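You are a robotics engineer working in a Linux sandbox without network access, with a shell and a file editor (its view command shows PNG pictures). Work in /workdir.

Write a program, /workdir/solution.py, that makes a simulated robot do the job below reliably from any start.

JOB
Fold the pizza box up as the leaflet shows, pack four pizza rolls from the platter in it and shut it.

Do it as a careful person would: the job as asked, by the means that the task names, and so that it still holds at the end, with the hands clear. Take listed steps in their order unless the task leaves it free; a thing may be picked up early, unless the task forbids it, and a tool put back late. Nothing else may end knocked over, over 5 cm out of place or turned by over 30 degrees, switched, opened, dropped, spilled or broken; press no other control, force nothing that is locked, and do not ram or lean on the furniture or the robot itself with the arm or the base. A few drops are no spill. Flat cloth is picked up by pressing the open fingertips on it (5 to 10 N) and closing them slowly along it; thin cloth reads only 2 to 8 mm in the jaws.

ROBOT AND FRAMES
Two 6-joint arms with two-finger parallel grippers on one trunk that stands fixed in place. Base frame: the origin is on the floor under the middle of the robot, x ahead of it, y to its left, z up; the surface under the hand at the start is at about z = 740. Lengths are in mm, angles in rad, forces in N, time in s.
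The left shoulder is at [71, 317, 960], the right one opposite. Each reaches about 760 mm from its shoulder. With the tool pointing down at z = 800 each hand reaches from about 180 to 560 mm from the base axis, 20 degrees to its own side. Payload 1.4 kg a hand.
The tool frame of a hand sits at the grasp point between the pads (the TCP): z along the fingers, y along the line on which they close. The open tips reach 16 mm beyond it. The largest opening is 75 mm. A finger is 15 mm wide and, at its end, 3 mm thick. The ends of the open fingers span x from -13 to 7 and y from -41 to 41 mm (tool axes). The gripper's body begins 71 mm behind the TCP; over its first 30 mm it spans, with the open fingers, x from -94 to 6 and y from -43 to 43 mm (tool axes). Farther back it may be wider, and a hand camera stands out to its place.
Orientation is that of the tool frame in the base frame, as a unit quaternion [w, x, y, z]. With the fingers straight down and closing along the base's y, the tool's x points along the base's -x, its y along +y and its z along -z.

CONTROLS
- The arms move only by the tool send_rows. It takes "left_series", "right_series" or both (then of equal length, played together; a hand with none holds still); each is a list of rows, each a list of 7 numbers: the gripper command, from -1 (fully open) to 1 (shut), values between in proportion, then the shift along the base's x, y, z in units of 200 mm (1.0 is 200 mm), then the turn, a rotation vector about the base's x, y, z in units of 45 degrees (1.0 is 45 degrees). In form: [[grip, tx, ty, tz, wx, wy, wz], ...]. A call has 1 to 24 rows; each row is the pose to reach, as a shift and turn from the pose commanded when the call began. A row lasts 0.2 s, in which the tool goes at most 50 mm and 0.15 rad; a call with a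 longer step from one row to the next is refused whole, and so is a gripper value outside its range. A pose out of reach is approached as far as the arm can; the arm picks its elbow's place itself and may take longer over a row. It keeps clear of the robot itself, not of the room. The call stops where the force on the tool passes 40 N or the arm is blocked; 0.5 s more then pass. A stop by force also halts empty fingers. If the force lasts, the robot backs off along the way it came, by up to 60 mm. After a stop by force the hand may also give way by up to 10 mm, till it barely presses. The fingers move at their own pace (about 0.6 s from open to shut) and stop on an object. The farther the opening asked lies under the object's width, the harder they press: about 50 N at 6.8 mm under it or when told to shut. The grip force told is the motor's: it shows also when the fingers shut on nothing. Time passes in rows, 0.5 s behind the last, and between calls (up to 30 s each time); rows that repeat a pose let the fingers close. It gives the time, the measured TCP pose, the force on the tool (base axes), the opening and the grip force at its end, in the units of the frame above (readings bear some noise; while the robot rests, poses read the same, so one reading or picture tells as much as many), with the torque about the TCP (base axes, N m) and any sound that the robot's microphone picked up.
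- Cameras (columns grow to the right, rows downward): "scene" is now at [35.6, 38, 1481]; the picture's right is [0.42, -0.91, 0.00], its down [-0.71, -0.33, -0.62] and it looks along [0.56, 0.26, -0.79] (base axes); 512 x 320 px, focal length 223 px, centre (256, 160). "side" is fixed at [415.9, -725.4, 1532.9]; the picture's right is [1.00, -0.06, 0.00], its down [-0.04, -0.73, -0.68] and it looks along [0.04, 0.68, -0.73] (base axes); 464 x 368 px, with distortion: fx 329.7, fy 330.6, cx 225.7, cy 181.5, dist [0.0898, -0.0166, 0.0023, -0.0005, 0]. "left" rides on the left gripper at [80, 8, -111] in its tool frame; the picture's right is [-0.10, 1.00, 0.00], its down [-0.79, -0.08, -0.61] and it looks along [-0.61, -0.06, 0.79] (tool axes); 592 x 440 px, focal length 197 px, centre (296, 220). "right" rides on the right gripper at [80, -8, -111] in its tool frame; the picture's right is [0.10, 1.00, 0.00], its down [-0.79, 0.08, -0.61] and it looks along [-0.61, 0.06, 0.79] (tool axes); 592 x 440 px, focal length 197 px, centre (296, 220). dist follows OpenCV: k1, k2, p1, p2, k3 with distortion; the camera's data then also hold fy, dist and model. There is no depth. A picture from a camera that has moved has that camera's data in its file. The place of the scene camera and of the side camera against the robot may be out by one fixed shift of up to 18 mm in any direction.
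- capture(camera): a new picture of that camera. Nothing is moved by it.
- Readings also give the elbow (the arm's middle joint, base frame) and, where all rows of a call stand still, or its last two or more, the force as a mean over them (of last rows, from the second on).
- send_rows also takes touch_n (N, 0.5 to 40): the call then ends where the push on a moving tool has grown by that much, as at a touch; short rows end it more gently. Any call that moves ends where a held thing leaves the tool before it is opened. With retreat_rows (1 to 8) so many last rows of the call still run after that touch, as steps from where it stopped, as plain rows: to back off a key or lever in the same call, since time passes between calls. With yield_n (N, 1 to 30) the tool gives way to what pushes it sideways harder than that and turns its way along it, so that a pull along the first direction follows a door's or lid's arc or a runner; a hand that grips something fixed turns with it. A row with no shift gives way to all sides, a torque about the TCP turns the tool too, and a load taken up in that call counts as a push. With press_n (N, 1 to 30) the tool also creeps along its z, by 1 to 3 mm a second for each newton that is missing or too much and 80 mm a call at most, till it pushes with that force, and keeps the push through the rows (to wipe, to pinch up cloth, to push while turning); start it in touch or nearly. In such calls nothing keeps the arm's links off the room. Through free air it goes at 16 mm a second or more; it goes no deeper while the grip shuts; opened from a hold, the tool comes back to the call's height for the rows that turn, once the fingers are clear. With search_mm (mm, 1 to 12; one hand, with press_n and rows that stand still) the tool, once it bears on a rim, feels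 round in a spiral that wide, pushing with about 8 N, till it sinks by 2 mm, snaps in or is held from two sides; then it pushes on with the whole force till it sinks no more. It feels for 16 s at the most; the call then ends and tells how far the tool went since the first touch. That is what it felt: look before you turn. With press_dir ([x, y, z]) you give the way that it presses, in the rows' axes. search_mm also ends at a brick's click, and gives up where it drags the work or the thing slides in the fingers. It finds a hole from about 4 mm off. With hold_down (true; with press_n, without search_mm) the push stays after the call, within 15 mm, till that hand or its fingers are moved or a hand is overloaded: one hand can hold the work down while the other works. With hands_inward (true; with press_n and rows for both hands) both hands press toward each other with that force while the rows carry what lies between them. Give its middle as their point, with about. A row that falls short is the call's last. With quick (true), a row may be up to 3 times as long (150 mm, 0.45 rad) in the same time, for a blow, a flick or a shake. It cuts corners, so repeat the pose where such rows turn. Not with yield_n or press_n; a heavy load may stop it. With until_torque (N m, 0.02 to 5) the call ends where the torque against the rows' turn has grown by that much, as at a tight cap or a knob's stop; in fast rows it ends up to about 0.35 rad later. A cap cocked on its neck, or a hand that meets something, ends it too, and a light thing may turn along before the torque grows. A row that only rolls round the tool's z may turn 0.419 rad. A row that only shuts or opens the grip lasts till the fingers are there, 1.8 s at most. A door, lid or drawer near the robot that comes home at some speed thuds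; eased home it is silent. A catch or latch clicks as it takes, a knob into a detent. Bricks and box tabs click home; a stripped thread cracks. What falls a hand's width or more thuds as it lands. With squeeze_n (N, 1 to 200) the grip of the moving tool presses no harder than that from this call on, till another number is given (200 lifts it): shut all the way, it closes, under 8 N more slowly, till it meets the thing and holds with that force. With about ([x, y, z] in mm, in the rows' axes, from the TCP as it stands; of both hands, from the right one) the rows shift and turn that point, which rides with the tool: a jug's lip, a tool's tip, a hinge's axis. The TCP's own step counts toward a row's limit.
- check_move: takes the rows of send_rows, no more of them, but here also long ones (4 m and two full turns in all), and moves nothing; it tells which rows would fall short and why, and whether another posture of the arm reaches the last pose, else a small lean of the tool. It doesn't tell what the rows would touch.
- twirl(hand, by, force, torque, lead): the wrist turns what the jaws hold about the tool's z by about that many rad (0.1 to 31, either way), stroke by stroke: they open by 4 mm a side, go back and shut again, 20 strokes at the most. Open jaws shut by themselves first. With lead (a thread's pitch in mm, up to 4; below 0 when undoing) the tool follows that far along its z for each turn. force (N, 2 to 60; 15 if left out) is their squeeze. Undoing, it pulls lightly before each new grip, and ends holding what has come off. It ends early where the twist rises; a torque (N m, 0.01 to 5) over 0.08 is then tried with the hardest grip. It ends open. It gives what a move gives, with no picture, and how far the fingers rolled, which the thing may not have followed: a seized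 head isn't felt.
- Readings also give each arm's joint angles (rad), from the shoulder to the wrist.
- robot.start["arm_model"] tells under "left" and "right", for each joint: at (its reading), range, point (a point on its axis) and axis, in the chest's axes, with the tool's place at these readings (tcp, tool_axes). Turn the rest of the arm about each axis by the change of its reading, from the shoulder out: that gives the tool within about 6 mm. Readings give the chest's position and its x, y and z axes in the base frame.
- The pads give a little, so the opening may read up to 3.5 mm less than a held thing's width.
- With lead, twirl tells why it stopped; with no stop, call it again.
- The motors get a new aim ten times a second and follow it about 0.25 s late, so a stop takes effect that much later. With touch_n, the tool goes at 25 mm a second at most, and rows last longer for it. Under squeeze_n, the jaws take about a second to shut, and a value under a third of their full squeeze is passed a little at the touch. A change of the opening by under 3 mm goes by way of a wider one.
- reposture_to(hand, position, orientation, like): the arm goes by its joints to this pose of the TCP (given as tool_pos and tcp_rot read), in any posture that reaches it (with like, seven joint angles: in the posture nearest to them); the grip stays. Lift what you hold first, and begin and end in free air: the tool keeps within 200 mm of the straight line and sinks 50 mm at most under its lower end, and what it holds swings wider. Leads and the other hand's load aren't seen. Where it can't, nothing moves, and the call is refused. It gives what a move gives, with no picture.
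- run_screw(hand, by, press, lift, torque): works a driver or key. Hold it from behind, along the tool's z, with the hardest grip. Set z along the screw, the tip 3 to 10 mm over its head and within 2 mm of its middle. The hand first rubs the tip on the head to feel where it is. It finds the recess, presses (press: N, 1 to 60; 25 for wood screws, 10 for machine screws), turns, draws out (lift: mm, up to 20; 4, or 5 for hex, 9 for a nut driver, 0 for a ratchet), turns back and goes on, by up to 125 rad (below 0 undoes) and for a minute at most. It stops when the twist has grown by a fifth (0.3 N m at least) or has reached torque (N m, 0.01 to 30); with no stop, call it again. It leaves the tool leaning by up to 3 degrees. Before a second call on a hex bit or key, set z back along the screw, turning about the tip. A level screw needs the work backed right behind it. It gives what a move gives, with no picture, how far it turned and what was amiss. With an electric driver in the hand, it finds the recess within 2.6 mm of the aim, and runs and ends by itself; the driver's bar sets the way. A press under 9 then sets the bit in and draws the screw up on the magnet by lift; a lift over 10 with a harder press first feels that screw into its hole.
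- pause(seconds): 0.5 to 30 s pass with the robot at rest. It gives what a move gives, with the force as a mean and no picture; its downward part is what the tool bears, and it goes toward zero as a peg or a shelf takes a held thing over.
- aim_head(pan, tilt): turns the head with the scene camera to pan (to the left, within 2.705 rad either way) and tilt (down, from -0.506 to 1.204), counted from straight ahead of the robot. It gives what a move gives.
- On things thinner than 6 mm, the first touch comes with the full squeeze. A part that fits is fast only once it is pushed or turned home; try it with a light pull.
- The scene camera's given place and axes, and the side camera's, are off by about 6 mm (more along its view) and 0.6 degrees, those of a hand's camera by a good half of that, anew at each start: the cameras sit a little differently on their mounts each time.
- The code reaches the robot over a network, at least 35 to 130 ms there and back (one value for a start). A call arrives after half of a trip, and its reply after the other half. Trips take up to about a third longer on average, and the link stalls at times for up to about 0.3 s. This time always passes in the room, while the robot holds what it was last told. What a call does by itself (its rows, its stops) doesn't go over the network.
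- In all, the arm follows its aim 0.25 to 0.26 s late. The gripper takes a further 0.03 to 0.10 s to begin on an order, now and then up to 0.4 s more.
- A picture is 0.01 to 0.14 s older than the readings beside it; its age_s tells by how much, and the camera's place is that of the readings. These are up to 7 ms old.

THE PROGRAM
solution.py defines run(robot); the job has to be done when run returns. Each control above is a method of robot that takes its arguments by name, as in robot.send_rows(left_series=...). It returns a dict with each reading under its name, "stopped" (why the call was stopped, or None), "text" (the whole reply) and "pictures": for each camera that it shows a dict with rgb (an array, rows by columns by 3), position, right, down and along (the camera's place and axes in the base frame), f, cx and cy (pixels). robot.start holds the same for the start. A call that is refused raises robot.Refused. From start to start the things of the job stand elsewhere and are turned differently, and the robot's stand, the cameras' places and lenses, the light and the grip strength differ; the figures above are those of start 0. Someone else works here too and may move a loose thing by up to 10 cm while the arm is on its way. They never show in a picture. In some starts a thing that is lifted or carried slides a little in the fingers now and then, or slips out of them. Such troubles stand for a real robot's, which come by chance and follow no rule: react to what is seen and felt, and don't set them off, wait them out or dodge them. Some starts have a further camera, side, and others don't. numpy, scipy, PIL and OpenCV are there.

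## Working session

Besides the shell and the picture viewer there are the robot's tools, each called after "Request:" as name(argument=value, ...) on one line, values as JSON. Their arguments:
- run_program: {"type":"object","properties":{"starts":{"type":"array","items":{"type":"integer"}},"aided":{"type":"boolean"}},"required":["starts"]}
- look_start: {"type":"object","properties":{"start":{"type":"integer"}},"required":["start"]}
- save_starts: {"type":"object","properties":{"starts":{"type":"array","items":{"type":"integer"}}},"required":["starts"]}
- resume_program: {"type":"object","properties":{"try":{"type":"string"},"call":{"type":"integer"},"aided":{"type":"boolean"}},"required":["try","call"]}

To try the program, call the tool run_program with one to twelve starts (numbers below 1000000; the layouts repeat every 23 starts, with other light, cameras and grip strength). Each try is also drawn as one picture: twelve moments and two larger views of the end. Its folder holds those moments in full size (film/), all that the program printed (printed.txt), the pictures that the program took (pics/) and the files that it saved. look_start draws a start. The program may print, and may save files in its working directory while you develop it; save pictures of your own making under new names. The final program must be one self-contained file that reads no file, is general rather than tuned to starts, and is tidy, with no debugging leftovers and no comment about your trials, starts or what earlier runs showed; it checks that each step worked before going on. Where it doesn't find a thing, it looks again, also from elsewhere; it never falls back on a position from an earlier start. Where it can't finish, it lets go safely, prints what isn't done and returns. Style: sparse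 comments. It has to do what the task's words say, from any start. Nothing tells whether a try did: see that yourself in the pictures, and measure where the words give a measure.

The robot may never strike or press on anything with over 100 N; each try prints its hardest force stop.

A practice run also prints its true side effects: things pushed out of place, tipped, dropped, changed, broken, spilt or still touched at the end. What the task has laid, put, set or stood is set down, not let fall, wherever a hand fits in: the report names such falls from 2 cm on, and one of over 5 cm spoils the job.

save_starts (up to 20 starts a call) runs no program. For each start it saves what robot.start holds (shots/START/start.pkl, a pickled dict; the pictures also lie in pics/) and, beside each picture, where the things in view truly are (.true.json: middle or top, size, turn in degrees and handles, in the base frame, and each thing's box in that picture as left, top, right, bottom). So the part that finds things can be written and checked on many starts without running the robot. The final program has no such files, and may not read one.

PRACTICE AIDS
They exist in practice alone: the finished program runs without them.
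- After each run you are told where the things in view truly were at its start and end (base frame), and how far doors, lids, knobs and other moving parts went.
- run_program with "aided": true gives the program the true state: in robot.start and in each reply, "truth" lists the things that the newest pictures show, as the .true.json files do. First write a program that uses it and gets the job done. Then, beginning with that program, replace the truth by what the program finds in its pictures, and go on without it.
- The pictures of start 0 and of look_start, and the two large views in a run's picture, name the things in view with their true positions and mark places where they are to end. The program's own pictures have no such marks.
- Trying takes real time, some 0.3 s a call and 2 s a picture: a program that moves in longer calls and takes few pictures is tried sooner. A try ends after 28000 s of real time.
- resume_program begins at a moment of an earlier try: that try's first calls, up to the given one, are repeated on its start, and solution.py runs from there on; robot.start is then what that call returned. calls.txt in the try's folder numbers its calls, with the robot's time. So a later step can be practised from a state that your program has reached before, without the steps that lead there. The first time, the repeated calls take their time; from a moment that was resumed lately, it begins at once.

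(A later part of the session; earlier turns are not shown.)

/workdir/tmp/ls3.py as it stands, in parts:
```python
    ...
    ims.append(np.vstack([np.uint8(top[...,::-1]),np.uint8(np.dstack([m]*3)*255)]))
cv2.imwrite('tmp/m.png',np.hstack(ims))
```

Request:
run_program(starts=[92,93,94,95,96,97,98,99,100,101,102,103])

```text
start 92: the program ran to its end; ended at 923 s after 594 calls; force stops 1, the hardest at 40 N; side effects: none; picture: runs/079_start92/film.png
truly, at the start (base frame, mm): pizza box middle [451.0, -81.0, 741.0], turned -172.0 degrees; pizza roll middle [540.0, 298.0, 754.0], turned 57.0 degrees; pizza box inside top [451.0, -82.0, 743.0], turned -172.0 degrees; pizza roll middle [577.0, 384.0, 754.0], turned -143.0 degrees; pizza roll middle [461.0, 332.0, 754.0], turned -23.0 degrees; pizza roll middle [498.0, 418.0, 754.0], turned 137.0 degrees; pizza box right front ear middle [320.0, 26.0, 741.0], turned to -0.0 degrees (shut 90.0, open 0.0); pizza box right side middle [336.0, -96.0, 741.0], turned to 0.0 degrees (shut 90.0, open 0.0); pizza box front wall middle [435.0, 39.0, 741.0], turned to -0.0 degrees (shut 90.0, open 0.0); pizza box wall top middle [432.0, 66.0, 741.0], turned to -0.0 degrees (shut 90.0, open 0.0); pizza box inner wall middle [428.0, 93.0, 741.0], turned to 0.0 degrees (shut 90.0, open 0.0); platter middle [519.0, 358.0, 745.0], turned -23.0 degrees; pizza box right back ear middle [352.0, -215.0, 741.0], turned to 0.0 degrees (shut 90.0, open 0.0); pizza box left front ear middle [550.0, 56.0, 741.0], turned to -0.0 degrees (shut 90.0, open 0.0); pizza box back wall middle [467.0, -200.0, 741.0], turned to -0.0 degrees (shut 90.0, open 0.0); pizza box left side middle [566.0, -65.0, 741.0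], turned to 0.0 degrees (shut 90.0, open 0.0)
truly, at the end (base frame, mm): pizza box middle [380.0, -115.0, 741.0], turned 179.0 degrees; pizza roll middle [414.0, -150.0, 753.0], turned -52.0 degrees; pizza box inside top [380.0, -117.0, 743.0], turned 179.0 degrees; pizza roll middle [337.0, -149.0, 753.0], turned 15.0 degrees; pizza roll middle [413.0, -70.0, 753.0], turned -144.0 degrees; pizza roll middle [342.0, -70.0, 753.0], turned 137.0 degrees; platter middle [519.0, 358.0, 745.0], turned -23.0 degrees; pizza box right back ear middle [314.0, -208.0, 766.0], turned to 89.4 degrees (shut 90.0, open 0.0)
truly, parts that move: pizza box right front ear turns from 90 (shut) to 0 (open) degrees: -0 at the start, -2.2 to 161.6 on the way, 89.6 at the end; pizza box right side turns from 90 (shut) to 0 (open) degrees: 0 at the start, 0 to 136 on the way, 89.6 at the end; pizza box front wall turns from 90 (shut) to 0 (open) degrees: -0 at the start, -1.2 to 91 on the way, 89.5 at the end; pizza box wall top turns from 90 (shut) to 0 (open) degrees: -0 at the start, -0.1 to 97.5 on the way, 81.2 at the end; pizza box inner wall turns from 90 (shut) to 0 (open) degrees: 0 at the start, 0 to 109.8 on the way, 97.8 at the end; pizza box right back ear turns from 90 (shut) to 0 (open) degrees: 0 at the start, -2.4 to 161 on the way, 89.4 at the end; pizza box left front ear turns from 90 (shut) to 0 (open) degrees: -0 at the start, -10.5 to 161.2 on the way, 89.6 at the end; pizza box back wall turns from 90 (shut) to 0 (open) degrees: -0 at the start, -1.7 to 87.5 on the way, 87.5 at the end
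All done.

start 93: the program ran to its end; ended at 1204 s after 814 calls; force stops 0; side effects: none; picture: runs/079_start93/film.png
truly, at the start (base frame, mm): pizza box middle [354.0, -84.0, 741.0], turned -179.0 degrees; pizza roll middle [319.0, 268.0, 754.0], turned 167.0 degrees; pizza box inside top [354.0, -86.0, 743.0], turned -179.0 degrees; pizza roll middle [405.0, 278.0, 754.0], turned -113.0 degrees; pizza roll middle [331.0, 175.0, 754.0], turned 7.0 degrees; pizza roll middle [416.0, 185.0, 754.0], turned 87.0 degrees; pizza box right side middle [238.0, -86.0, 741.0], turned to 0.0 degrees (shut 90.0, open 0.0); pizza box right front ear middle [237.0, 37.0, 741.0], turned to -0.0 degrees (shut 90.0, open 0.0); pizza box right back ear middle [240.0, -206.0, 741.0], turned to 0.0 degrees (shut 90.0, open 0.0); pizza box front wall middle [352.0, 37.0, 741.0], turned to -0.0 degrees (shut 90.0, open 0.0); platter middle [368.0, 226.0, 745.0], turned 7.0 degrees; pizza box back wall middle [355.0, -205.0, 741.0], turned to -0.0 degrees (shut 90.0, open 0.0); pizza box inner wall middle [352.0, 91.0, 741.0], turned to 0.0 degrees (shut 90.0, open 0.0); pizza box wall top middle [352.0, 64.0, 741.0], turned to -0.0 degrees (shut 90.0, open 0.0); pizza box left side middle [469.0, -83.0, 741.0], turned to 0.0 degrees (shut 90.0, open 0.0); pizza box left front ear middle [468.0, 40.0, 741.0], turned to -0.0 degrees (shut 90.0, open 0.0)
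truly, at the end (base frame, mm): pizza box middle [389.0, -131.0, 741.0], turned -180.0 degrees; pizza roll middle [429.0, -164.0, 753.0], turned 22.0 degrees; pizza box inside top [389.0, -133.0, 743.0], turned -180.0 degrees; pizza roll middle [349.0, -164.0, 753.0], turned 41.0 degrees; pizza roll middle [423.0, -89.0, 753.0], turned -163.0 degrees; pizza roll middle [352.0, -93.0, 753.0], turned -99.0 degrees; pizza box right back ear middle [325.0, -224.0, 766.0], turned to 90.3 degrees (shut 90.0, open 0.0); pizza box back wall middle [390.0, -229.0, 766.0], turned to 88.0 degrees (shut 90.0, open 0.0)
truly, parts that move: pizza box right side turns from 90 (shut) to 0 (open) degrees: 0 at the start, 0 to 135.1 on the way, 89.5 at the end; pizza box right front ear turns from 90 (shut) to 0 (open) degrees: -0 at the start, -1.1 to 160.6 on the way, 89.6 at the end; pizza box right back ear turns from 90 (shut) to 0 (open) degrees: 0 at the start, -1.1 to 161.1 on the way, 90.3 at the end; pizza box front wall turns from 90 (shut) to 0 (open) degrees: -0 at the start, -1.5 to 90.8 on the way, 89.5 at the end; pizza box back wall turns from 90 (shut) to 0 (open) degrees: -0 at the start, -1.1 to 90.5 on the way, 88 at the end; pizza box inner wall turns from 90 (shut) to 0 (open) degrees: 0 at the start, 0 to 110.3 on the way, 97.5 at the end; pizza box wall top turns from 90 (shut) to 0 (open) degrees: -0 at the start, -0.1 to 98 on the way, 82 at the end; pizza box left side turns from 90 (shut) to 0 (open) degrees: 0 at the start, 0 to 141.2 on the way, 89.5 at the end
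While trying to crease the wings and the flap: a panel does not stay folded.
All done.

start 94: the program ran to its end; ended at 843 s after 537 calls; force stops 0; side effects: pizza roll3 broken; picture: runs/079_start94/film.png
truly, at the start (base frame, mm): pizza box middle [414.0, -140.0, 741.0], turned -169.0 degrees; pizza roll middle [436.0, 171.0, 754.0], turned -20.0 degrees; pizza box inside top [414.0, -141.0, 743.0], turned -169.0 degrees; pizza roll middle [549.0, 230.0, 754.0], turned -140.0 degrees; pizza roll middle [468.0, 259.0, 754.0], turned 140.0 degrees; pizza roll middle [516.0, 142.0, 754.0], turned 60.0 degrees; pizza box right side middle [300.0, -162.0, 741.0], turned to 0.0 degrees (shut 90.0, open 0.0); pizza box right front ear middle [277.0, -42.0, 741.0], turned to -0.0 degrees (shut 90.0, open 0.0); pizza box front wall middle [391.0, -21.0, 741.0], turned to -0.0 degrees (shut 90.0, open 0.0); pizza box wall top middle [385.0, 6.0, 741.0], turned to -0.0 degrees (shut 90.0, open 0.0); pizza box inner wall middle [380.0, 32.0, 741.0], turned to 0.0 degrees (shut 90.0, open 0.0); platter middle [492.0, 200.0, 745.0], turned -20.0 degrees; pizza box right back ear middle [323.0, -280.0, 741.0], turned to 0.0 degrees (shut 90.0, open 0.0); pizza box back wall middle [437.0, -258.0, 741.0], turned to -0.0 degrees (shut 90.0, open 0.0); pizza box left side middle [527.0, -118.0, 741.0], turned to 0.0 degrees (shut 90.0, open 0.0); pizza box left front ear middle [504.0, 3.0, 741.0], turned to -0.0 degrees (shut 90.0, open 0.0)
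truly, at the end (base frame, mm): pizza box middle [366.0, -131.0, 741.0], turned 179.0 degrees; pizza roll middle [399.0, -162.0, 753.0], turned 16.0 degrees; pizza box inside top [366.0, -133.0, 743.0], turned 179.0 degrees; pizza roll middle [321.0, -163.0, 753.0], turned -63.0 degrees; pizza roll middle [402.0, -81.0, 753.0], turned 156.0 degrees; pizza roll middle [324.0, -90.0, 753.0], turned -95.0 degrees; pizza box right back ear middle [300.0, -224.0, 765.0], turned to 89.5 degrees (shut 90.0, open 0.0); pizza box back wall middle [364.0, -229.0, 766.0], turned to 87.5 degrees (shut 90.0, open 0.0)
truly, parts that move: pizza box right side turns from 90 (shut) to 0 (open) degrees: 0 at the start, 0 to 139.6 on the way, 91.3 at the end; pizza box right front ear turns from 90 (shut) to 0 (open) degrees: -0 at the start, -10.6 to 161.5 on the way, 89.6 at the end; pizza box front wall turns from 90 (shut) to 0 (open) degrees: -0 at the start, -2.5 to 90.6 on the way, 89.5 at the end; pizza box wall top turns from 90 (shut) to 0 (open) degrees: -0 at the start, -0.1 to 97.9 on the way, 80.1 at the end; pizza box inner wall turns from 90 (shut) to 0 (open) degrees: 0 at the start, 0 to 110.2 on the way, 99 at the end; pizza box right back ear turns from 90 (shut) to 0 (open) degrees: 0 at the start, -10.6 to 161.5 on the way, 89.5 at the end; pizza box back wall turns from 90 (shut) to 0 (open) degrees: -0 at the start, -1.3 to 87.5 on the way, 87.5 at the end; pizza box left side turns from 90 (shut) to 0 (open) degrees: 0 at the start, 0 to 144.9 on the way, 89.6 at the end
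All done.

start 95: the program ran to its end; ended at 869 s after 566 calls; force stops 0; side effects: none; picture: runs/079_start95/film.png
truly, at the start (base frame, mm): pizza box middle [484.0, -270.0, 741.0], turned 137.0 degrees; pizza roll middle [625.0, 213.0, 754.0], turned 44.0 degrees; pizza box inside top [483.0, -271.0, 743.0], turned 137.0 degrees; pizza roll middle [588.0, 136.0, 754.0], turned 124.0 degrees; pizza roll middle [503.0, 178.0, 754.0], turned -36.0 degrees; pizza roll middle [541.0, 255.0, 754.0], turned -116.0 degrees; pizza box right side middle [399.0, -191.0, 741.0], turned to 0.0 degrees (shut 90.0, open 0.0); pizza box right front ear middle [483.0, -102.0, 741.0], turned to -0.0 degrees (shut 90.0, open 0.0); pizza box right back ear middle [318.0, -279.0, 741.0], turned to 0.0 degrees (shut 90.0, open 0.0); pizza box front wall middle [566.0, -182.0, 741.0], turned to -0.0 degrees (shut 90.0, open 0.0); pizza box back wall middle [402.0, -358.0, 741.0], turned to -0.0 degrees (shut 90.0, open 0.0); pizza box wall top middle [585.0, -161.0, 741.0], turned to -0.0 degrees (shut 90.0, open 0.0); pizza box right lid wing middle [244.0, -373.0, 741.0], turned to 0.0 degrees (shut 90.0, open 0.0); pizza box inner wall middle [603.0, -142.0, 741.0], turned to 0.0 degrees (shut 90.0, open 0.0); pizza box lid middle [323.0, -443.0, 741.0], turned to 0.0 degrees (shut 90.0, open 0.0); pizza box left side middle [569.0, -349.0, 741.0], turned to 0.0 degrees (shut 90.0, open 0.0)
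truly, at the end (base frame, mm): pizza box middle [374.0, -125.0, 741.0], turned 179.0 degrees; pizza roll middle [408.0, -156.0, 753.0], turned -81.0 degrees; pizza box inside top [374.0, -127.0, 743.0], turned 179.0 degrees; pizza roll middle [331.0, -157.0, 753.0], turned 94.0 degrees; pizza roll middle [409.0, -86.0, 753.0], turned -116.0 degrees; pizza roll middle [333.0, -82.0, 753.0], turned 74.0 degrees; pizza box right back ear middle [308.0, -217.0, 765.0], turned to 89.5 degrees (shut 90.0, open 0.0); pizza box back wall middle [372.0, -223.0, 766.0], turned to 87.5 degrees (shut 90.0, open 0.0)
truly, parts that move: pizza box right side turns from 90 (shut) to 0 (open) degrees: 0 at the start, 0 to 136.3 on the way, 90.9 at the end; pizza box right front ear turns from 90 (shut) to 0 (open) degrees: -0 at the start, -2.7 to 160.5 on the way, 89.6 at the end; pizza box right back ear turns from 90 (shut) to 0 (open) degrees: 0 at the start, -2.8 to 161.6 on the way, 89.5 at the end; pizza box front wall turns from 90 (shut) to 0 (open) degrees: -0 at the start, -1.3 to 91 on the way, 89.5 at the end; pizza box back wall turns from 90 (shut) to 0 (open) degrees: -0 at the start, -1.2 to 87.5 on the way, 87.5 at the end; pizza box wall top turns from 90 (shut) to 0 (open) degrees: -0 at the start, -0 to 97.8 on the way, 81.3 at the end; pizza box right lid wing turns from 90 (shut) to 0 (open) degrees: 0 at the start, 0 to 156.3 on the way, 92.6 at the end; pizza box inner wall turns from 90 (shut) to 0 (open) degrees: 0 at the start, 0 to 109.1 on the way, 98.3 at the end
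All done.

start 96: the program ran to its end; ended at 839 s after 556 calls; force stops 1, the hardest at 40 N; side effects: none; picture: runs/079_start96/film.png
truly, at the start (base frame, mm): pizza box middle [438.0, -247.0, 741.0], turned 149.0 degrees; pizza roll middle [436.0, 162.0, 754.0], turned -67.0 degrees; pizza box inside top [437.0, -249.0, 743.0], turned 149.0 degrees; pizza roll middle [557.0, 120.0, 754.0], turned 173.0 degrees; pizza roll middle [470.0, 83.0, 754.0], turned 13.0 degrees; pizza roll middle [522.0, 199.0, 754.0], turned 93.0 degrees; pizza box right side middle [339.0, -188.0, 741.0], turned to 0.0 degrees (shut 90.0, open 0.0); pizza box right front ear middle [402.0, -83.0, 741.0], turned to -0.0 degrees (shut 90.0, open 0.0); pizza box right back ear middle [277.0, -291.0, 741.0], turned to 0.0 degrees (shut 90.0, open 0.0); pizza box front wall middle [500.0, -143.0, 741.0], turned to -0.0 degrees (shut 90.0, open 0.0); pizza box back wall middle [376.0, -351.0, 741.0], turned to -0.0 degrees (shut 90.0, open 0.0); pizza box wall top middle [514.0, -120.0, 741.0], turned to -0.0 degrees (shut 90.0, open 0.0); pizza box inner wall middle [528.0, -97.0, 741.0], turned to 0.0 degrees (shut 90.0, open 0.0); pizza box right lid wing middle [225.0, -399.0, 741.0], turned to 0.0 degrees (shut 90.0, open 0.0); pizza box left side middle [537.0, -306.0, 741.0], turned to 0.0 degrees (shut 90.0, open 0.0); pizza box lid middle [317.0, -450.0, 741.0], turned to 0.0 degrees (shut 90.0, open 0.0)
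truly, at the end (base frame, mm): pizza box middle [366.0, -127.0, 741.0], turned 179.0 degrees; pizza roll middle [401.0, -161.0, 753.0], turned -32.0 degrees; pizza box inside top [366.0, -129.0, 743.0], turned 179.0 degrees; pizza roll middle [325.0, -159.0, 753.0], turned -97.0 degrees; pizza roll middle [399.0, -87.0, 753.0], turned 174.0 degrees; pizza roll middle [331.0, -78.0, 753.0], turned -75.0 degrees; pizza box right back ear middle [300.0, -220.0, 766.0], turned to 89.4 degrees (shut 90.0, open 0.0)
truly, parts that move: pizza box right side turns from 90 (shut) to 0 (open) degrees: 0 at the start, 0 to 138.8 on the way, 89.5 at the end; pizza box right front ear turns from 90 (shut) to 0 (open) degrees: -0 at the start, -6.4 to 161.2 on the way, 89.6 at the end; pizza box right back ear turns from 90 (shut) to 0 (open) degrees: 0 at the start, -6.6 to 161.2 on the way, 89.4 at the end; pizza box front wall turns from 90 (shut) to 0 (open) degrees: -0 at the start, -1.9 to 91 on the way, 89.5 at the end; pizza box back wall turns from 90 (shut) to 0 (open) degrees: -0 at the start, -2.3 to 88.1 on the way, 88.1 at the end; pizza box wall top turns from 90 (shut) to 0 (open) degrees: -0 at the start, -0.1 to 97.6 on the way, 80.9 at the end; pizza box inner wall turns from 90 (shut) to 0 (open) degrees: 0 at the start, 0 to 109.1 on the way, 98.1 at the end; pizza box right lid wing turns from 90 (shut) to 0 (open) degrees: 0 at the start, 0 to 155.5 on the way, 92.2 at the end
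All done.

start 97: the program ran to its end; ended at 932 s after 602 calls; force stops 1, the hardest at 40 N; side effects: none; picture: runs/079_start97/film.png
truly, at the start (base frame, mm): pizza box middle [442.0, -213.0, 741.0], turned 136.0 degrees; pizza roll middle [499.0, 132.0, 754.0], turned 73.0 degrees; pizza box inside top [441.0, -214.0, 743.0], turned 136.0 degrees; pizza roll middle [525.0, 214.0, 754.0], turned 153.0 degrees; pizza roll middle [410.0, 160.0, 754.0], turned -127.0 degrees; pizza roll middle [435.0, 242.0, 754.0], turned -47.0 degrees; pizza box right side middle [359.0, -132.0, 741.0], turned to 0.0 degrees (shut 90.0, open 0.0); pizza box right front ear middle [444.0, -44.0, 741.0], turned to -0.0 degrees (shut 90.0, open 0.0); pizza box right back ear middle [275.0, -218.0, 741.0], turned to 0.0 degrees (shut 90.0, open 0.0); platter middle [467.0, 187.0, 745.0], turned 73.0 degrees; pizza box front wall middle [526.0, -126.0, 741.0], turned to -0.0 degrees (shut 90.0, open 0.0); pizza box back wall middle [358.0, -299.0, 741.0], turned to -0.0 degrees (shut 90.0, open 0.0); pizza box wall top middle [545.0, -107.0, 741.0], turned to -0.0 degrees (shut 90.0, open 0.0); pizza box inner wall middle [564.0, -87.0, 741.0], turned to 0.0 degrees (shut 90.0, open 0.0); pizza box right lid wing middle [199.0, -311.0, 741.0], turned to 0.0 degrees (shut 90.0, open 0.0); pizza box left side middle [525.0, -293.0, 741.0], turned to 0.0 degrees (shut 90.0, open 0.0)
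truly, at the end (base frame, mm): pizza box middle [369.0, -104.0, 741.0], turned -179.0 degrees; pizza roll middle [404.0, -132.0, 753.0], turned 174.0 degrees; pizza box inside top [369.0, -106.0, 743.0], turned -179.0 degrees; pizza roll middle [323.0, -138.0, 753.0], turned 29.0 degrees; pizza roll middle [402.0, -57.0, 753.0], turned -67.0 degrees; pizza roll middle [323.0, -66.0, 753.0], turned 93.0 degrees; pizza box right back ear middle [305.0, -198.0, 766.0], turned to 89.6 degrees (shut 90.0, open 0.0)
truly, parts that move: pizza box right side turns from 90 (shut) to 0 (open) degrees: 0 at the start, 0 to 139.7 on the way, 89.5 at the end; pizza box right front ear turns from 90 (shut) to 0 (open) degrees: -0 at the start, -7.6 to 161.4 on the way, 89.6 at the end; pizza box right back ear turns from 90 (shut) to 0 (open) degrees: 0 at the start, -7.9 to 161.2 on the way, 89.6 at the end; pizza box front wall turns from 90 (shut) to 0 (open) degrees: -0 at the start, -1.9 to 90.9 on the way, 89.5 at the end; pizza box back wall turns from 90 (shut) to 0 (open) degrees: -0 at the start, -1.4 to 89.7 on the way, 89.7 at the end; pizza box wall top turns from 90 (shut) to 0 (open) degrees: -0 at the start, -0.1 to 97 on the way, 79.9 at the end; pizza box inner wall turns from 90 (shut) to 0 (open) degrees: 0 at the start, 0 to 109.4 on the way, 99.1 at the end; pizza box right lid wing turns from 90 (shut) to 0 (open) degrees: 0 at the start, 0 to 156.6 on the way, 92.8 at the end
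All done.

start 98: the program ran to its end; ended at 897 s after 587 calls; force stops 0; side effects: pizza roll2 broken; picture: runs/079_start98/film.png
truly, at the start (base frame, mm): pizza box middle [448.0, -66.0, 741.0], turned -161.0 degrees; pizza roll middle [640.0, 217.0, 754.0], turned 108.0 degrees; pizza box inside top [449.0, -68.0, 743.0], turned -161.0 degrees; pizza roll middle [596.0, 300.0, 754.0], turned -92.0 degrees; pizza roll middle [564.0, 176.0, 754.0], turned 28.0 degrees; pizza roll middle [520.0, 260.0, 754.0], turned -172.0 degrees; pizza box right side middle [338.0, -103.0, 741.0], turned to 0.0 degrees (shut 90.0, open 0.0); pizza box right front ear middle [299.0, 13.0, 741.0], turned to -0.0 degrees (shut 90.0, open 0.0); pizza box inner wall middle [392.0, 100.0, 741.0], turned to 0.0 degrees (shut 90.0, open 0.0); pizza box right back ear middle [377.0, -217.0, 741.0], turned to 0.0 degrees (shut 90.0, open 0.0); pizza box wall top middle [401.0, 74.0, 741.0], turned to -0.0 degrees (shut 90.0, open 0.0); pizza box front wall middle [409.0, 48.0, 741.0], turned to -0.0 degrees (shut 90.0, open 0.0); pizza box back wall middle [487.0, -181.0, 741.0], turned to -0.0 degrees (shut 90.0, open 0.0); pizza box left front ear middle [518.0, 87.0, 741.0], turned to -0.0 degrees (shut 90.0, open 0.0); pizza box left side middle [558.0, -29.0, 741.0], turned to 0.0 degrees (shut 90.0, open 0.0); platter middle [580.0, 238.0, 745.0], turned 28.0 degrees
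truly, at the end (base frame, mm): pizza box middle [362.0, -121.0, 741.0], turned 177.0 degrees; pizza roll middle [397.0, -156.0, 753.0], turned -15.0 degrees; pizza box inside top [361.0, -123.0, 743.0], turned 177.0 degrees; pizza roll middle [322.0, -154.0, 753.0], turned 161.0 degrees; pizza roll middle [402.0, -77.0, 753.0], turned 30.0 degrees; pizza roll middle [325.0, -78.0, 753.0], turned -119.0 degrees; pizza box right back ear middle [292.0, -211.0, 766.0], turned to 90.4 degrees (shut 90.0, open 0.0)
truly, parts that move: pizza box right side turns from 90 (shut) to 0 (open) degrees: 0 at the start, 0 to 140.4 on the way, 89.5 at the end; pizza box right front ear turns from 90 (shut) to 0 (open) degrees: -0 at the start, -12.3 to 161.1 on the way, 89.6 at the end; pizza box inner wall turns from 90 (shut) to 0 (open) degrees: 0 at the start, 0 to 109.6 on the way, 97.9 at the end; pizza box right back ear turns from 90 (shut) to 0 (open) degrees: 0 at the start, -12.2 to 161 on the way, 90.4 at the end; pizza box wall top turns from 90 (shut) to 0 (open) degrees: -0 at the start, -0.1 to 98.6 on the way, 81.2 at the end; pizza box front wall turns from 90 (shut) to 0 (open) degrees: -0 at the start, -1.3 to 91 on the way, 89.5 at the end; pizza box back wall turns from 90 (shut) to 0 (open) degrees: -0 at the start, -0.9 to 73.8 on the way, 26 at the end; pizza box left front ear turns from 90 (shut) to 0 (open) degrees: -0 at the start, -16.9 to 160.2 on the way, 89.6 at the end
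All done.

start 99: the program ran to its end; ended at 884 s after 586 calls; force stops 0; side effects: none; picture: runs/079_start99/film.png
truly, at the start (base frame, mm): pizza box middle [534.0, -105.0, 741.0], turned 173.0 degrees; pizza roll middle [468.0, 192.0, 754.0], turned -20.0 degrees; pizza box inside top [533.0, -107.0, 743.0], turned 173.0 degrees; pizza roll middle [561.0, 176.0, 754.0], turned 140.0 degrees; pizza roll middle [575.0, 261.0, 754.0], turned 60.0 degrees; pizza roll middle [482.0, 277.0, 754.0], turned -100.0 degrees; pizza box right side middle [419.0, -91.0, 741.0], turned to 0.0 degrees (shut 90.0, open 0.0); pizza box right back ear middle [404.0, -210.0, 741.0], turned to 0.0 degrees (shut 90.0, open 0.0); pizza box right front ear middle [434.0, 31.0, 741.0], turned to -0.0 degrees (shut 90.0, open 0.0); pizza box back wall middle [519.0, -225.0, 741.0], turned to -0.0 degrees (shut 90.0, open 0.0); pizza box right lid wing middle [399.0, -330.0, 741.0], turned to 0.0 degrees (shut 90.0, open 0.0); pizza box front wall middle [549.0, 15.0, 741.0], turned to -0.0 degrees (shut 90.0, open 0.0); pizza box wall top middle [552.0, 42.0, 741.0], turned to -0.0 degrees (shut 90.0, open 0.0); pizza box inner wall middle [556.0, 68.0, 741.0], turned to 0.0 degrees (shut 90.0, open 0.0); pizza box lid middle [504.0, -340.0, 741.0], turned to 0.0 degrees (shut 90.0, open 0.0); pizza box left side middle [648.0, -120.0, 741.0], turned to 0.0 degrees (shut 90.0, open 0.0)
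truly, at the end (base frame, mm): pizza box middle [390.0, -110.0, 741.0], turned 178.0 degrees; pizza roll middle [419.0, -144.0, 753.0], turned -63.0 degrees; pizza box inside top [390.0, -112.0, 743.0], turned 178.0 degrees; pizza roll middle [349.0, -147.0, 753.0], turned 110.0 degrees; pizza roll middle [424.0, -70.0, 753.0], turned -99.0 degrees; pizza roll middle [346.0, -74.0, 753.0], turned 61.0 degrees
truly, parts that move: pizza box right side turns from 90 (shut) to 0 (open) degrees: 0 at the start, 0 to 139.6 on the way, 91.1 at the end; pizza box right back ear turns from 90 (shut) to 0 (open) degrees: 0 at the start, -10.6 to 160.9 on the way, 89.5 at the end; pizza box right front ear turns from 90 (shut) to 0 (open) degrees: -0 at the start, -10.6 to 161 on the way, 89.6 at the end; pizza box back wall turns from 90 (shut) to 0 (open) degrees: -0 at the start, -1.3 to 90.5 on the way, 87.5 at the end; pizza box right lid wing turns from 90 (shut) to 0 (open) degrees: 0 at the start, 0 to 155.7 on the way, 92.1 at the end; pizza box front wall turns from 90 (shut) to 0 (open) degrees: -0 at the start, -1.2 to 90.6 on the way, 89.5 at the end; pizza box wall top turns from 90 (shut) to 0 (open) degrees: -0 at the start, -0.1 to 97.5 on the way, 80.8 at the end; pizza box inner wall turns from 90 (shut) to 0 (open) degrees: 0 at the start, 0 to 107.8 on the way, 98.2 at the end
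All done.

start 100: the program ran to its end; ended at 993 s after 669 calls; force stops 1, the hardest at 40 N; side effects: none; picture: runs/079_start100/film.png
truly, at the start (base frame, mm): pizza box middle [403.0, -276.0, 741.0], turned -142.0 degrees; pizza roll middle [357.0, 193.0, 754.0], turned -39.0 degrees; pizza box inside top [404.0, -277.0, 743.0], turned -142.0 degrees; pizza roll middle [398.0, 268.0, 754.0], turned -119.0 degrees; pizza roll middle [481.0, 222.0, 754.0], turned 41.0 degrees; pizza roll middle [439.0, 147.0, 754.0], turned 121.0 degrees; platter middle [419.0, 207.0, 745.0], turned -119.0 degrees; pizza box inner wall middle [296.0, -137.0, 741.0], turned to 0.0 degrees (shut 90.0, open 0.0); pizza box wall top middle [312.0, -158.0, 741.0], turned to -0.0 degrees (shut 90.0, open 0.0); pizza box front wall middle [329.0, -180.0, 741.0], turned to -0.0 degrees (shut 90.0, open 0.0); pizza box right front ear middle [236.0, -249.0, 741.0], turned to -0.0 degrees (shut 90.0, open 0.0); pizza box left front ear middle [419.0, -108.0, 741.0], turned to -0.0 degrees (shut 90.0, open 0.0); pizza box right side middle [311.0, -346.0, 741.0], turned to 0.0 degrees (shut 90.0, open 0.0); pizza box left side middle [494.0, -205.0, 741.0], turned to 0.0 degrees (shut 90.0, open 0.0); pizza box back wall middle [476.0, -371.0, 741.0], turned to -0.0 degrees (shut 90.0, open 0.0)
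truly, at the end (base frame, mm): pizza box middle [357.0, -126.0, 741.0], turned 179.0 degrees; pizza roll middle [391.0, -161.0, 753.0], turned 75.0 degrees; pizza box inside top [356.0, -128.0, 743.0], turned 179.0 degrees; pizza roll middle [315.0, -162.0, 753.0], turned 7.0 degrees; pizza roll middle [393.0, -86.0, 753.0], turned -20.0 degrees; pizza roll middle [318.0, -83.0, 753.0], turned -154.0 degrees; pizza box right back ear middle [291.0, -218.0, 766.0], turned to 89.8 degrees (shut 90.0, open 0.0); pizza box back wall middle [355.0, -224.0, 766.0], turned to 87.7 degrees (shut 90.0, open 0.0)
truly, parts that move: pizza box inner wall turns from 90 (shut) to 0 (open) degrees: 0 at the start, 0 to 107.3 on the way, 98.5 at the end; pizza box wall top turns from 90 (shut) to 0 (open) degrees: -0 at the start, -0.1 to 97.6 on the way, 80.7 at the end; pizza box front wall turns from 90 (shut) to 0 (open) degrees: -0 at the start, -2.1 to 90.8 on the way, 89.5 at the end; pizza box right front ear turns from 90 (shut) to 0 (open) degrees: -0 at the start, -6.7 to 160.2 on the way, 89.6 at the end; pizza box left front ear turns from 90 (shut) to 0 (open) degrees: -0 at the start, -8.5 to 161.1 on the way, 89.6 at the end; pizza box right side turns from 90 (shut) to 0 (open) degrees: 0 at the start, 0 to 139 on the way, 89.6 at the end; pizza box left side turns from 90 (shut) to 0 (open) degrees: 0 at the start, 0 to 140.1 on the way, 89.6 at the end; pizza box back wall turns from 90 (shut) to 0 (open) degrees: -0 at the start, -2 to 87.7 on the way, 87.7 at the end
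All done.

start 101: the program ran to its end; ended at 856 s after 583 calls; force stops 0; side effects: none; picture: runs/079_start101/film.png
truly, at the start (base frame, mm): pizza box middle [496.0, -313.0, 741.0], turned -171.0 degrees; pizza roll middle [561.0, 135.0, 754.0], turned 136.0 degrees; pizza box inside top [496.0, -314.0, 743.0], turned -171.0 degrees; pizza roll middle [435.0, 116.0, 754.0], turned -144.0 degrees; pizza roll middle [513.0, 64.0, 754.0], turned 56.0 degrees; pizza roll middle [483.0, 187.0, 754.0], turned -64.0 degrees; pizza box right front ear middle [362.0, -211.0, 741.0], turned to -0.0 degrees (shut 90.0, open 0.0); pizza box inner wall middle [467.0, -140.0, 741.0], turned to 0.0 degrees (shut 90.0, open 0.0); pizza box wall top middle [472.0, -167.0, 741.0], turned to -0.0 degrees (shut 90.0, open 0.0); pizza box front wall middle [476.0, -194.0, 741.0], turned to -0.0 degrees (shut 90.0, open 0.0); pizza box right side middle [382.0, -332.0, 741.0], turned to 0.0 degrees (shut 90.0, open 0.0); pizza box left front ear middle [590.0, -173.0, 741.0], turned to -0.0 degrees (shut 90.0, open 0.0); platter middle [498.0, 125.0, 745.0], turned 56.0 degrees; pizza box right back ear middle [402.0, -450.0, 741.0], turned to 0.0 degrees (shut 90.0, open 0.0); pizza box left side middle [610.0, -294.0, 741.0], turned to 0.0 degrees (shut 90.0, open 0.0); pizza box back wall middle [516.0, -432.0, 741.0], turned to -0.0 degrees (shut 90.0, open 0.0)
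truly, at the end (base frame, mm): pizza box middle [388.0, -98.0, 741.0], turned 178.0 degrees; pizza roll middle [425.0, -134.0, 753.0], turned 10.0 degrees; pizza box inside top [388.0, -100.0, 743.0], turned 178.0 degrees; pizza roll middle [347.0, -131.0, 753.0], turned 170.0 degrees; pizza roll middle [430.0, -61.0, 753.0], turned 60.0 degrees; pizza roll middle [351.0, -57.0, 753.0], turned -124.0 degrees
truly, parts that move: pizza box right front ear turns from 90 (shut) to 0 (open) degrees: -0 at the start, -9.3 to 160.6 on the way, 89.6 at the end; pizza box inner wall turns from 90 (shut) to 0 (open) degrees: 0 at the start, 0 to 109.2 on the way, 98.4 at the end; pizza box wall top turns from 90 (shut) to 0 (open) degrees: -0 at the start, -0.1 to 97.4 on the way, 80.7 at the end; pizza box front wall turns from 90 (shut) to 0 (open) degrees: -0 at the start, -2 to 91.2 on the way, 89.5 at the end; pizza box right side turns from 90 (shut) to 0 (open) degrees: 0 at the start, 0 to 139 on the way, 89.5 at the end; pizza box left front ear turns from 90 (shut) to 0 (open) degrees: -0 at the start, -11.4 to 161 on the way, 89.6 at the end; pizza box right back ear turns from 90 (shut) to 0 (open) degrees: 0 at the start, -9.3 to 161.1 on the way, 90 at the end; pizza box left side turns from 90 (shut) to 0 (open) degrees: 0 at the start, 0 to 141.5 on the way, 89.5 at the end
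All done.

start 102: the program ran to its end; ended at 982 s after 636 calls; force stops 0; side effects: none; picture: runs/079_start102/film.png
truly, at the start (base frame, mm): pizza box middle [496.0, -164.0, 741.0], turned -171.0 degrees; pizza roll middle [550.0, 125.0, 754.0], turned -42.0 degrees; pizza box inside top [496.0, -166.0, 743.0], turned -171.0 degrees; pizza roll middle [470.0, 157.0, 754.0], turned 38.0 degrees; pizza roll middle [584.0, 212.0, 754.0], turned 158.0 degrees; pizza roll middle [504.0, 244.0, 754.0], turned -122.0 degrees; pizza box right front ear middle [362.0, -62.0, 741.0], turned to -0.0 degrees (shut 90.0, open 0.0); pizza box right side middle [382.0, -183.0, 741.0], turned to 0.0 degrees (shut 90.0, open 0.0); pizza box front wall middle [477.0, -45.0, 741.0], turned to -0.0 degrees (shut 90.0, open 0.0); pizza box wall top middle [472.0, -18.0, 741.0], turned to -0.0 degrees (shut 90.0, open 0.0); pizza box inner wall middle [468.0, 9.0, 741.0], turned to 0.0 degrees (shut 90.0, open 0.0); pizza box right back ear middle [401.0, -301.0, 741.0], turned to 0.0 degrees (shut 90.0, open 0.0); pizza box back wall middle [515.0, -284.0, 741.0], turned to -0.0 degrees (shut 90.0, open 0.0); pizza box left front ear middle [591.0, -25.0, 741.0], turned to -0.0 degrees (shut 90.0, open 0.0); pizza box left side middle [610.0, -146.0, 741.0], turned to 0.0 degrees (shut 90.0, open 0.0)
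truly, at the end (base frame, mm): pizza box middle [439.0, -41.0, 741.0], turned 180.0 degrees; pizza roll middle [475.0, -72.0, 753.0], turned -88.0 degrees; pizza box inside top [439.0, -43.0, 743.0], turned 180.0 degrees; pizza roll middle [400.0, -76.0, 753.0], turned 22.0 degrees; pizza roll middle [476.0, 13.0, 753.0], turned 68.0 degrees; pizza roll middle [403.0, 4.0, 753.0], turned -168.0 degrees
truly, parts that move: pizza box right front ear turns from 90 (shut) to 0 (open) degrees: -0 at the start, -9.8 to 160.8 on the way, 89.6 at the end; pizza box right side turns from 90 (shut) to 0 (open) degrees: 0 at the start, 0 to 139.3 on the way, 89.6 at the end; pizza box front wall turns from 90 (shut) to 0 (open) degrees: -0 at the start, -1.5 to 91.3 on the way, 89.5 at the end; pizza box wall top turns from 90 (shut) to 0 (open) degrees: -0 at the start, -0.1 to 97.4 on the way, 81.1 at the end; pizza box inner wall turns from 90 (shut) to 0 (open) degrees: 0 at the start, 0 to 110.3 on the way, 98 at the end; pizza box right back ear turns from 90 (shut) to 0 (open) degrees: 0 at the start, -9.8 to 161.4 on the way, 89.8 at the end; pizza box back wall turns from 90 (shut) to 0 (open) degrees: -0 at the start, -1.1 to 90.5 on the way, 87.6 at the end; pizza box left front ear turns from 90 (shut) to 0 (open) degrees: -0 at the start, -6.2 to 159.2 on the way, 89.6 at the end
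All done.

start 103: the program ran to its end; ended at 909 s after 574 calls; force stops 1, the hardest at 40 N; side effects: none; picture: runs/079_start103/film.png
truly, at the start (base frame, mm): pizza box middle [427.0, -237.0, 741.0], turned -169.0 degrees; pizza roll middle [446.0, 126.0, 754.0], turned 17.0 degrees; pizza box inside top [427.0, -238.0, 743.0], turned -169.0 degrees; pizza roll middle [490.0, 246.0, 754.0], turned 97.0 degrees; pizza roll middle [529.0, 170.0, 754.0], turned 177.0 degrees; pizza roll middle [406.0, 203.0, 754.0], turned -63.0 degrees; pizza box right front ear middle [290.0, -139.0, 741.0], turned to -0.0 degrees (shut 90.0, open 0.0); pizza box inner wall middle [393.0, -65.0, 741.0], turned to 0.0 degrees (shut 90.0, open 0.0); pizza box wall top middle [398.0, -91.0, 741.0], turned to -0.0 degrees (shut 90.0, open 0.0); pizza box front wall middle [403.0, -118.0, 741.0], turned to -0.0 degrees (shut 90.0, open 0.0); pizza box right side middle [313.0, -259.0, 741.0], turned to 0.0 degrees (shut 90.0, open 0.0); pizza box left front ear middle [516.0, -94.0, 741.0], turned to -0.0 degrees (shut 90.0, open 0.0); pizza box left side middle [540.0, -214.0, 741.0], turned to 0.0 degrees (shut 90.0, open 0.0); pizza box right back ear middle [337.0, -377.0, 741.0], turned to 0.0 degrees (shut 90.0, open 0.0); platter middle [468.0, 186.0, 745.0], turned -63.0 degrees; pizza box back wall middle [451.0, -355.0, 741.0], turned to -0.0 degrees (shut 90.0, open 0.0)
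truly, at the end (base frame, mm): pizza box middle [351.0, -120.0, 741.0], turned -180.0 degrees; pizza roll middle [384.0, -156.0, 753.0], turned -42.0 degrees; pizza box inside top [351.0, -122.0, 743.0], turned -180.0 degrees; pizza roll middle [306.0, -157.0, 753.0], turned -18.0 degrees; pizza roll middle [391.0, -81.0, 753.0], turned 124.0 degrees; pizza roll middle [319.0, -83.0, 753.0], turned 94.0 degrees; pizza box right back ear middle [287.0, -214.0, 766.0], turned to 90.1 degrees (shut 90.0, open 0.0)
truly, parts that move: pizza box right front ear turns from 90 (shut) to 0 (open) degrees: -0 at the start, -20.9 to 161.3 on the way, 89.6 at the end; pizza box inner wall turns from 90 (shut) to 0 (open) degrees: 0 at the start, 0 to 108.4 on the way, 99.2 at the end; pizza box wall top turns from 90 (shut) to 0 (open) degrees: -0 at the start, -0 to 97.3 on the way, 79.8 at the end; pizza box front wall turns from 90 (shut) to 0 (open) degrees: -0 at the start, -2 to 90.8 on the way, 89.5 at the end; pizza box right side turns from 90 (shut) to 0 (open) degrees: 0 at the start, 0 to 143.7 on the way, 89.5 at the end; pizza box left front ear turns from 90 (shut) to 0 (open) degrees: -0 at the start, -11.4 to 161.1 on the way, 89.6 at the end; pizza box left side turns from 90 (shut) to 0 (open) degrees: 0 at the start, 0 to 141.5 on the way, 89.5 at the end; pizza box right back ear turns from 90 (shut) to 0 (open) degrees: 0 at the start, -20.9 to 161.4 on the way, 90.1 at the end
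All done.
```

```bash
cd /workdir; ls runs/079_start94 runs/079_start94/film; sed -n '1,3p;440,470p' runs/079_start94/calls.txt | cut -c1-200; python3 - <<'E'
import cv2,glob,numpy as np
ims=[]
for s in range(92,104):
    f=sorted(glob.glob(f'runs/079_start{s}/film/*'))[-1]; i=cv2.imread(f)
    i=cv2.resize(i,(480,int(480*i.shape[0]/i.shape[1])),interpolation=cv2.INTER_AREA); cv2.putText(i,str(s),(5,20),0,.7,(0,0,255),2); ims.append(i)
print(f,ims[0].shape)
cv2.imwrite('tmp/m.png',np.vstack([np.hstack(ims[k:k+4]) for k in (0,4,8)]))
E
```

```text
runs/079_start94:
calls.txt
film
film.png
pics
printed.txt
solution.py

runs/079_start94/film:
00_0s.png
01_30s.png
02_59s.png
03_113s.png
04_149s.png
05_216s.png
06_271s.png
07_384s.png
08_487s.png
09_653s.png
10_738s.png
11_843s.png
1 3.4 s send_rows
2 8.8 s send_rows
3 10.0 s aim_head
440 705.3 s capture
441 709.5 s send_rows
442 709.5 s capture
443 710.5 s send_rows
444 711.3 s send_rows
445 711.4 s capture
446 712.4 s send_rows
447 715.0 s send_rows
448 715.8 s send_rows
449 716.5 s send_rows
450 717.3 s send_rows
451 718.5 s send_rows
452 720.7 s send_rows
453 720.7 s capture
454 724.9 s send_rows
455 726.4 s send_rows
456 727.2 s send_rows
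457 728.4 s send_rows
458 729.8 s send_rows
459 730.7 s send_rows
460 734.1 s send_rows
461 737.3 s send_rows
462 738.4 s aim_head
463 738.4 s capture
464 743.0 s send_rows
465 743.1 s capture
466 744.1 s send_rows
467 744.9 s send_rows
468 745.7 s send_rows
469 745.7 s capture
470 746.8 s send_rows
runs/079_start103/film/11_909s.png (300, 480, 3)
```

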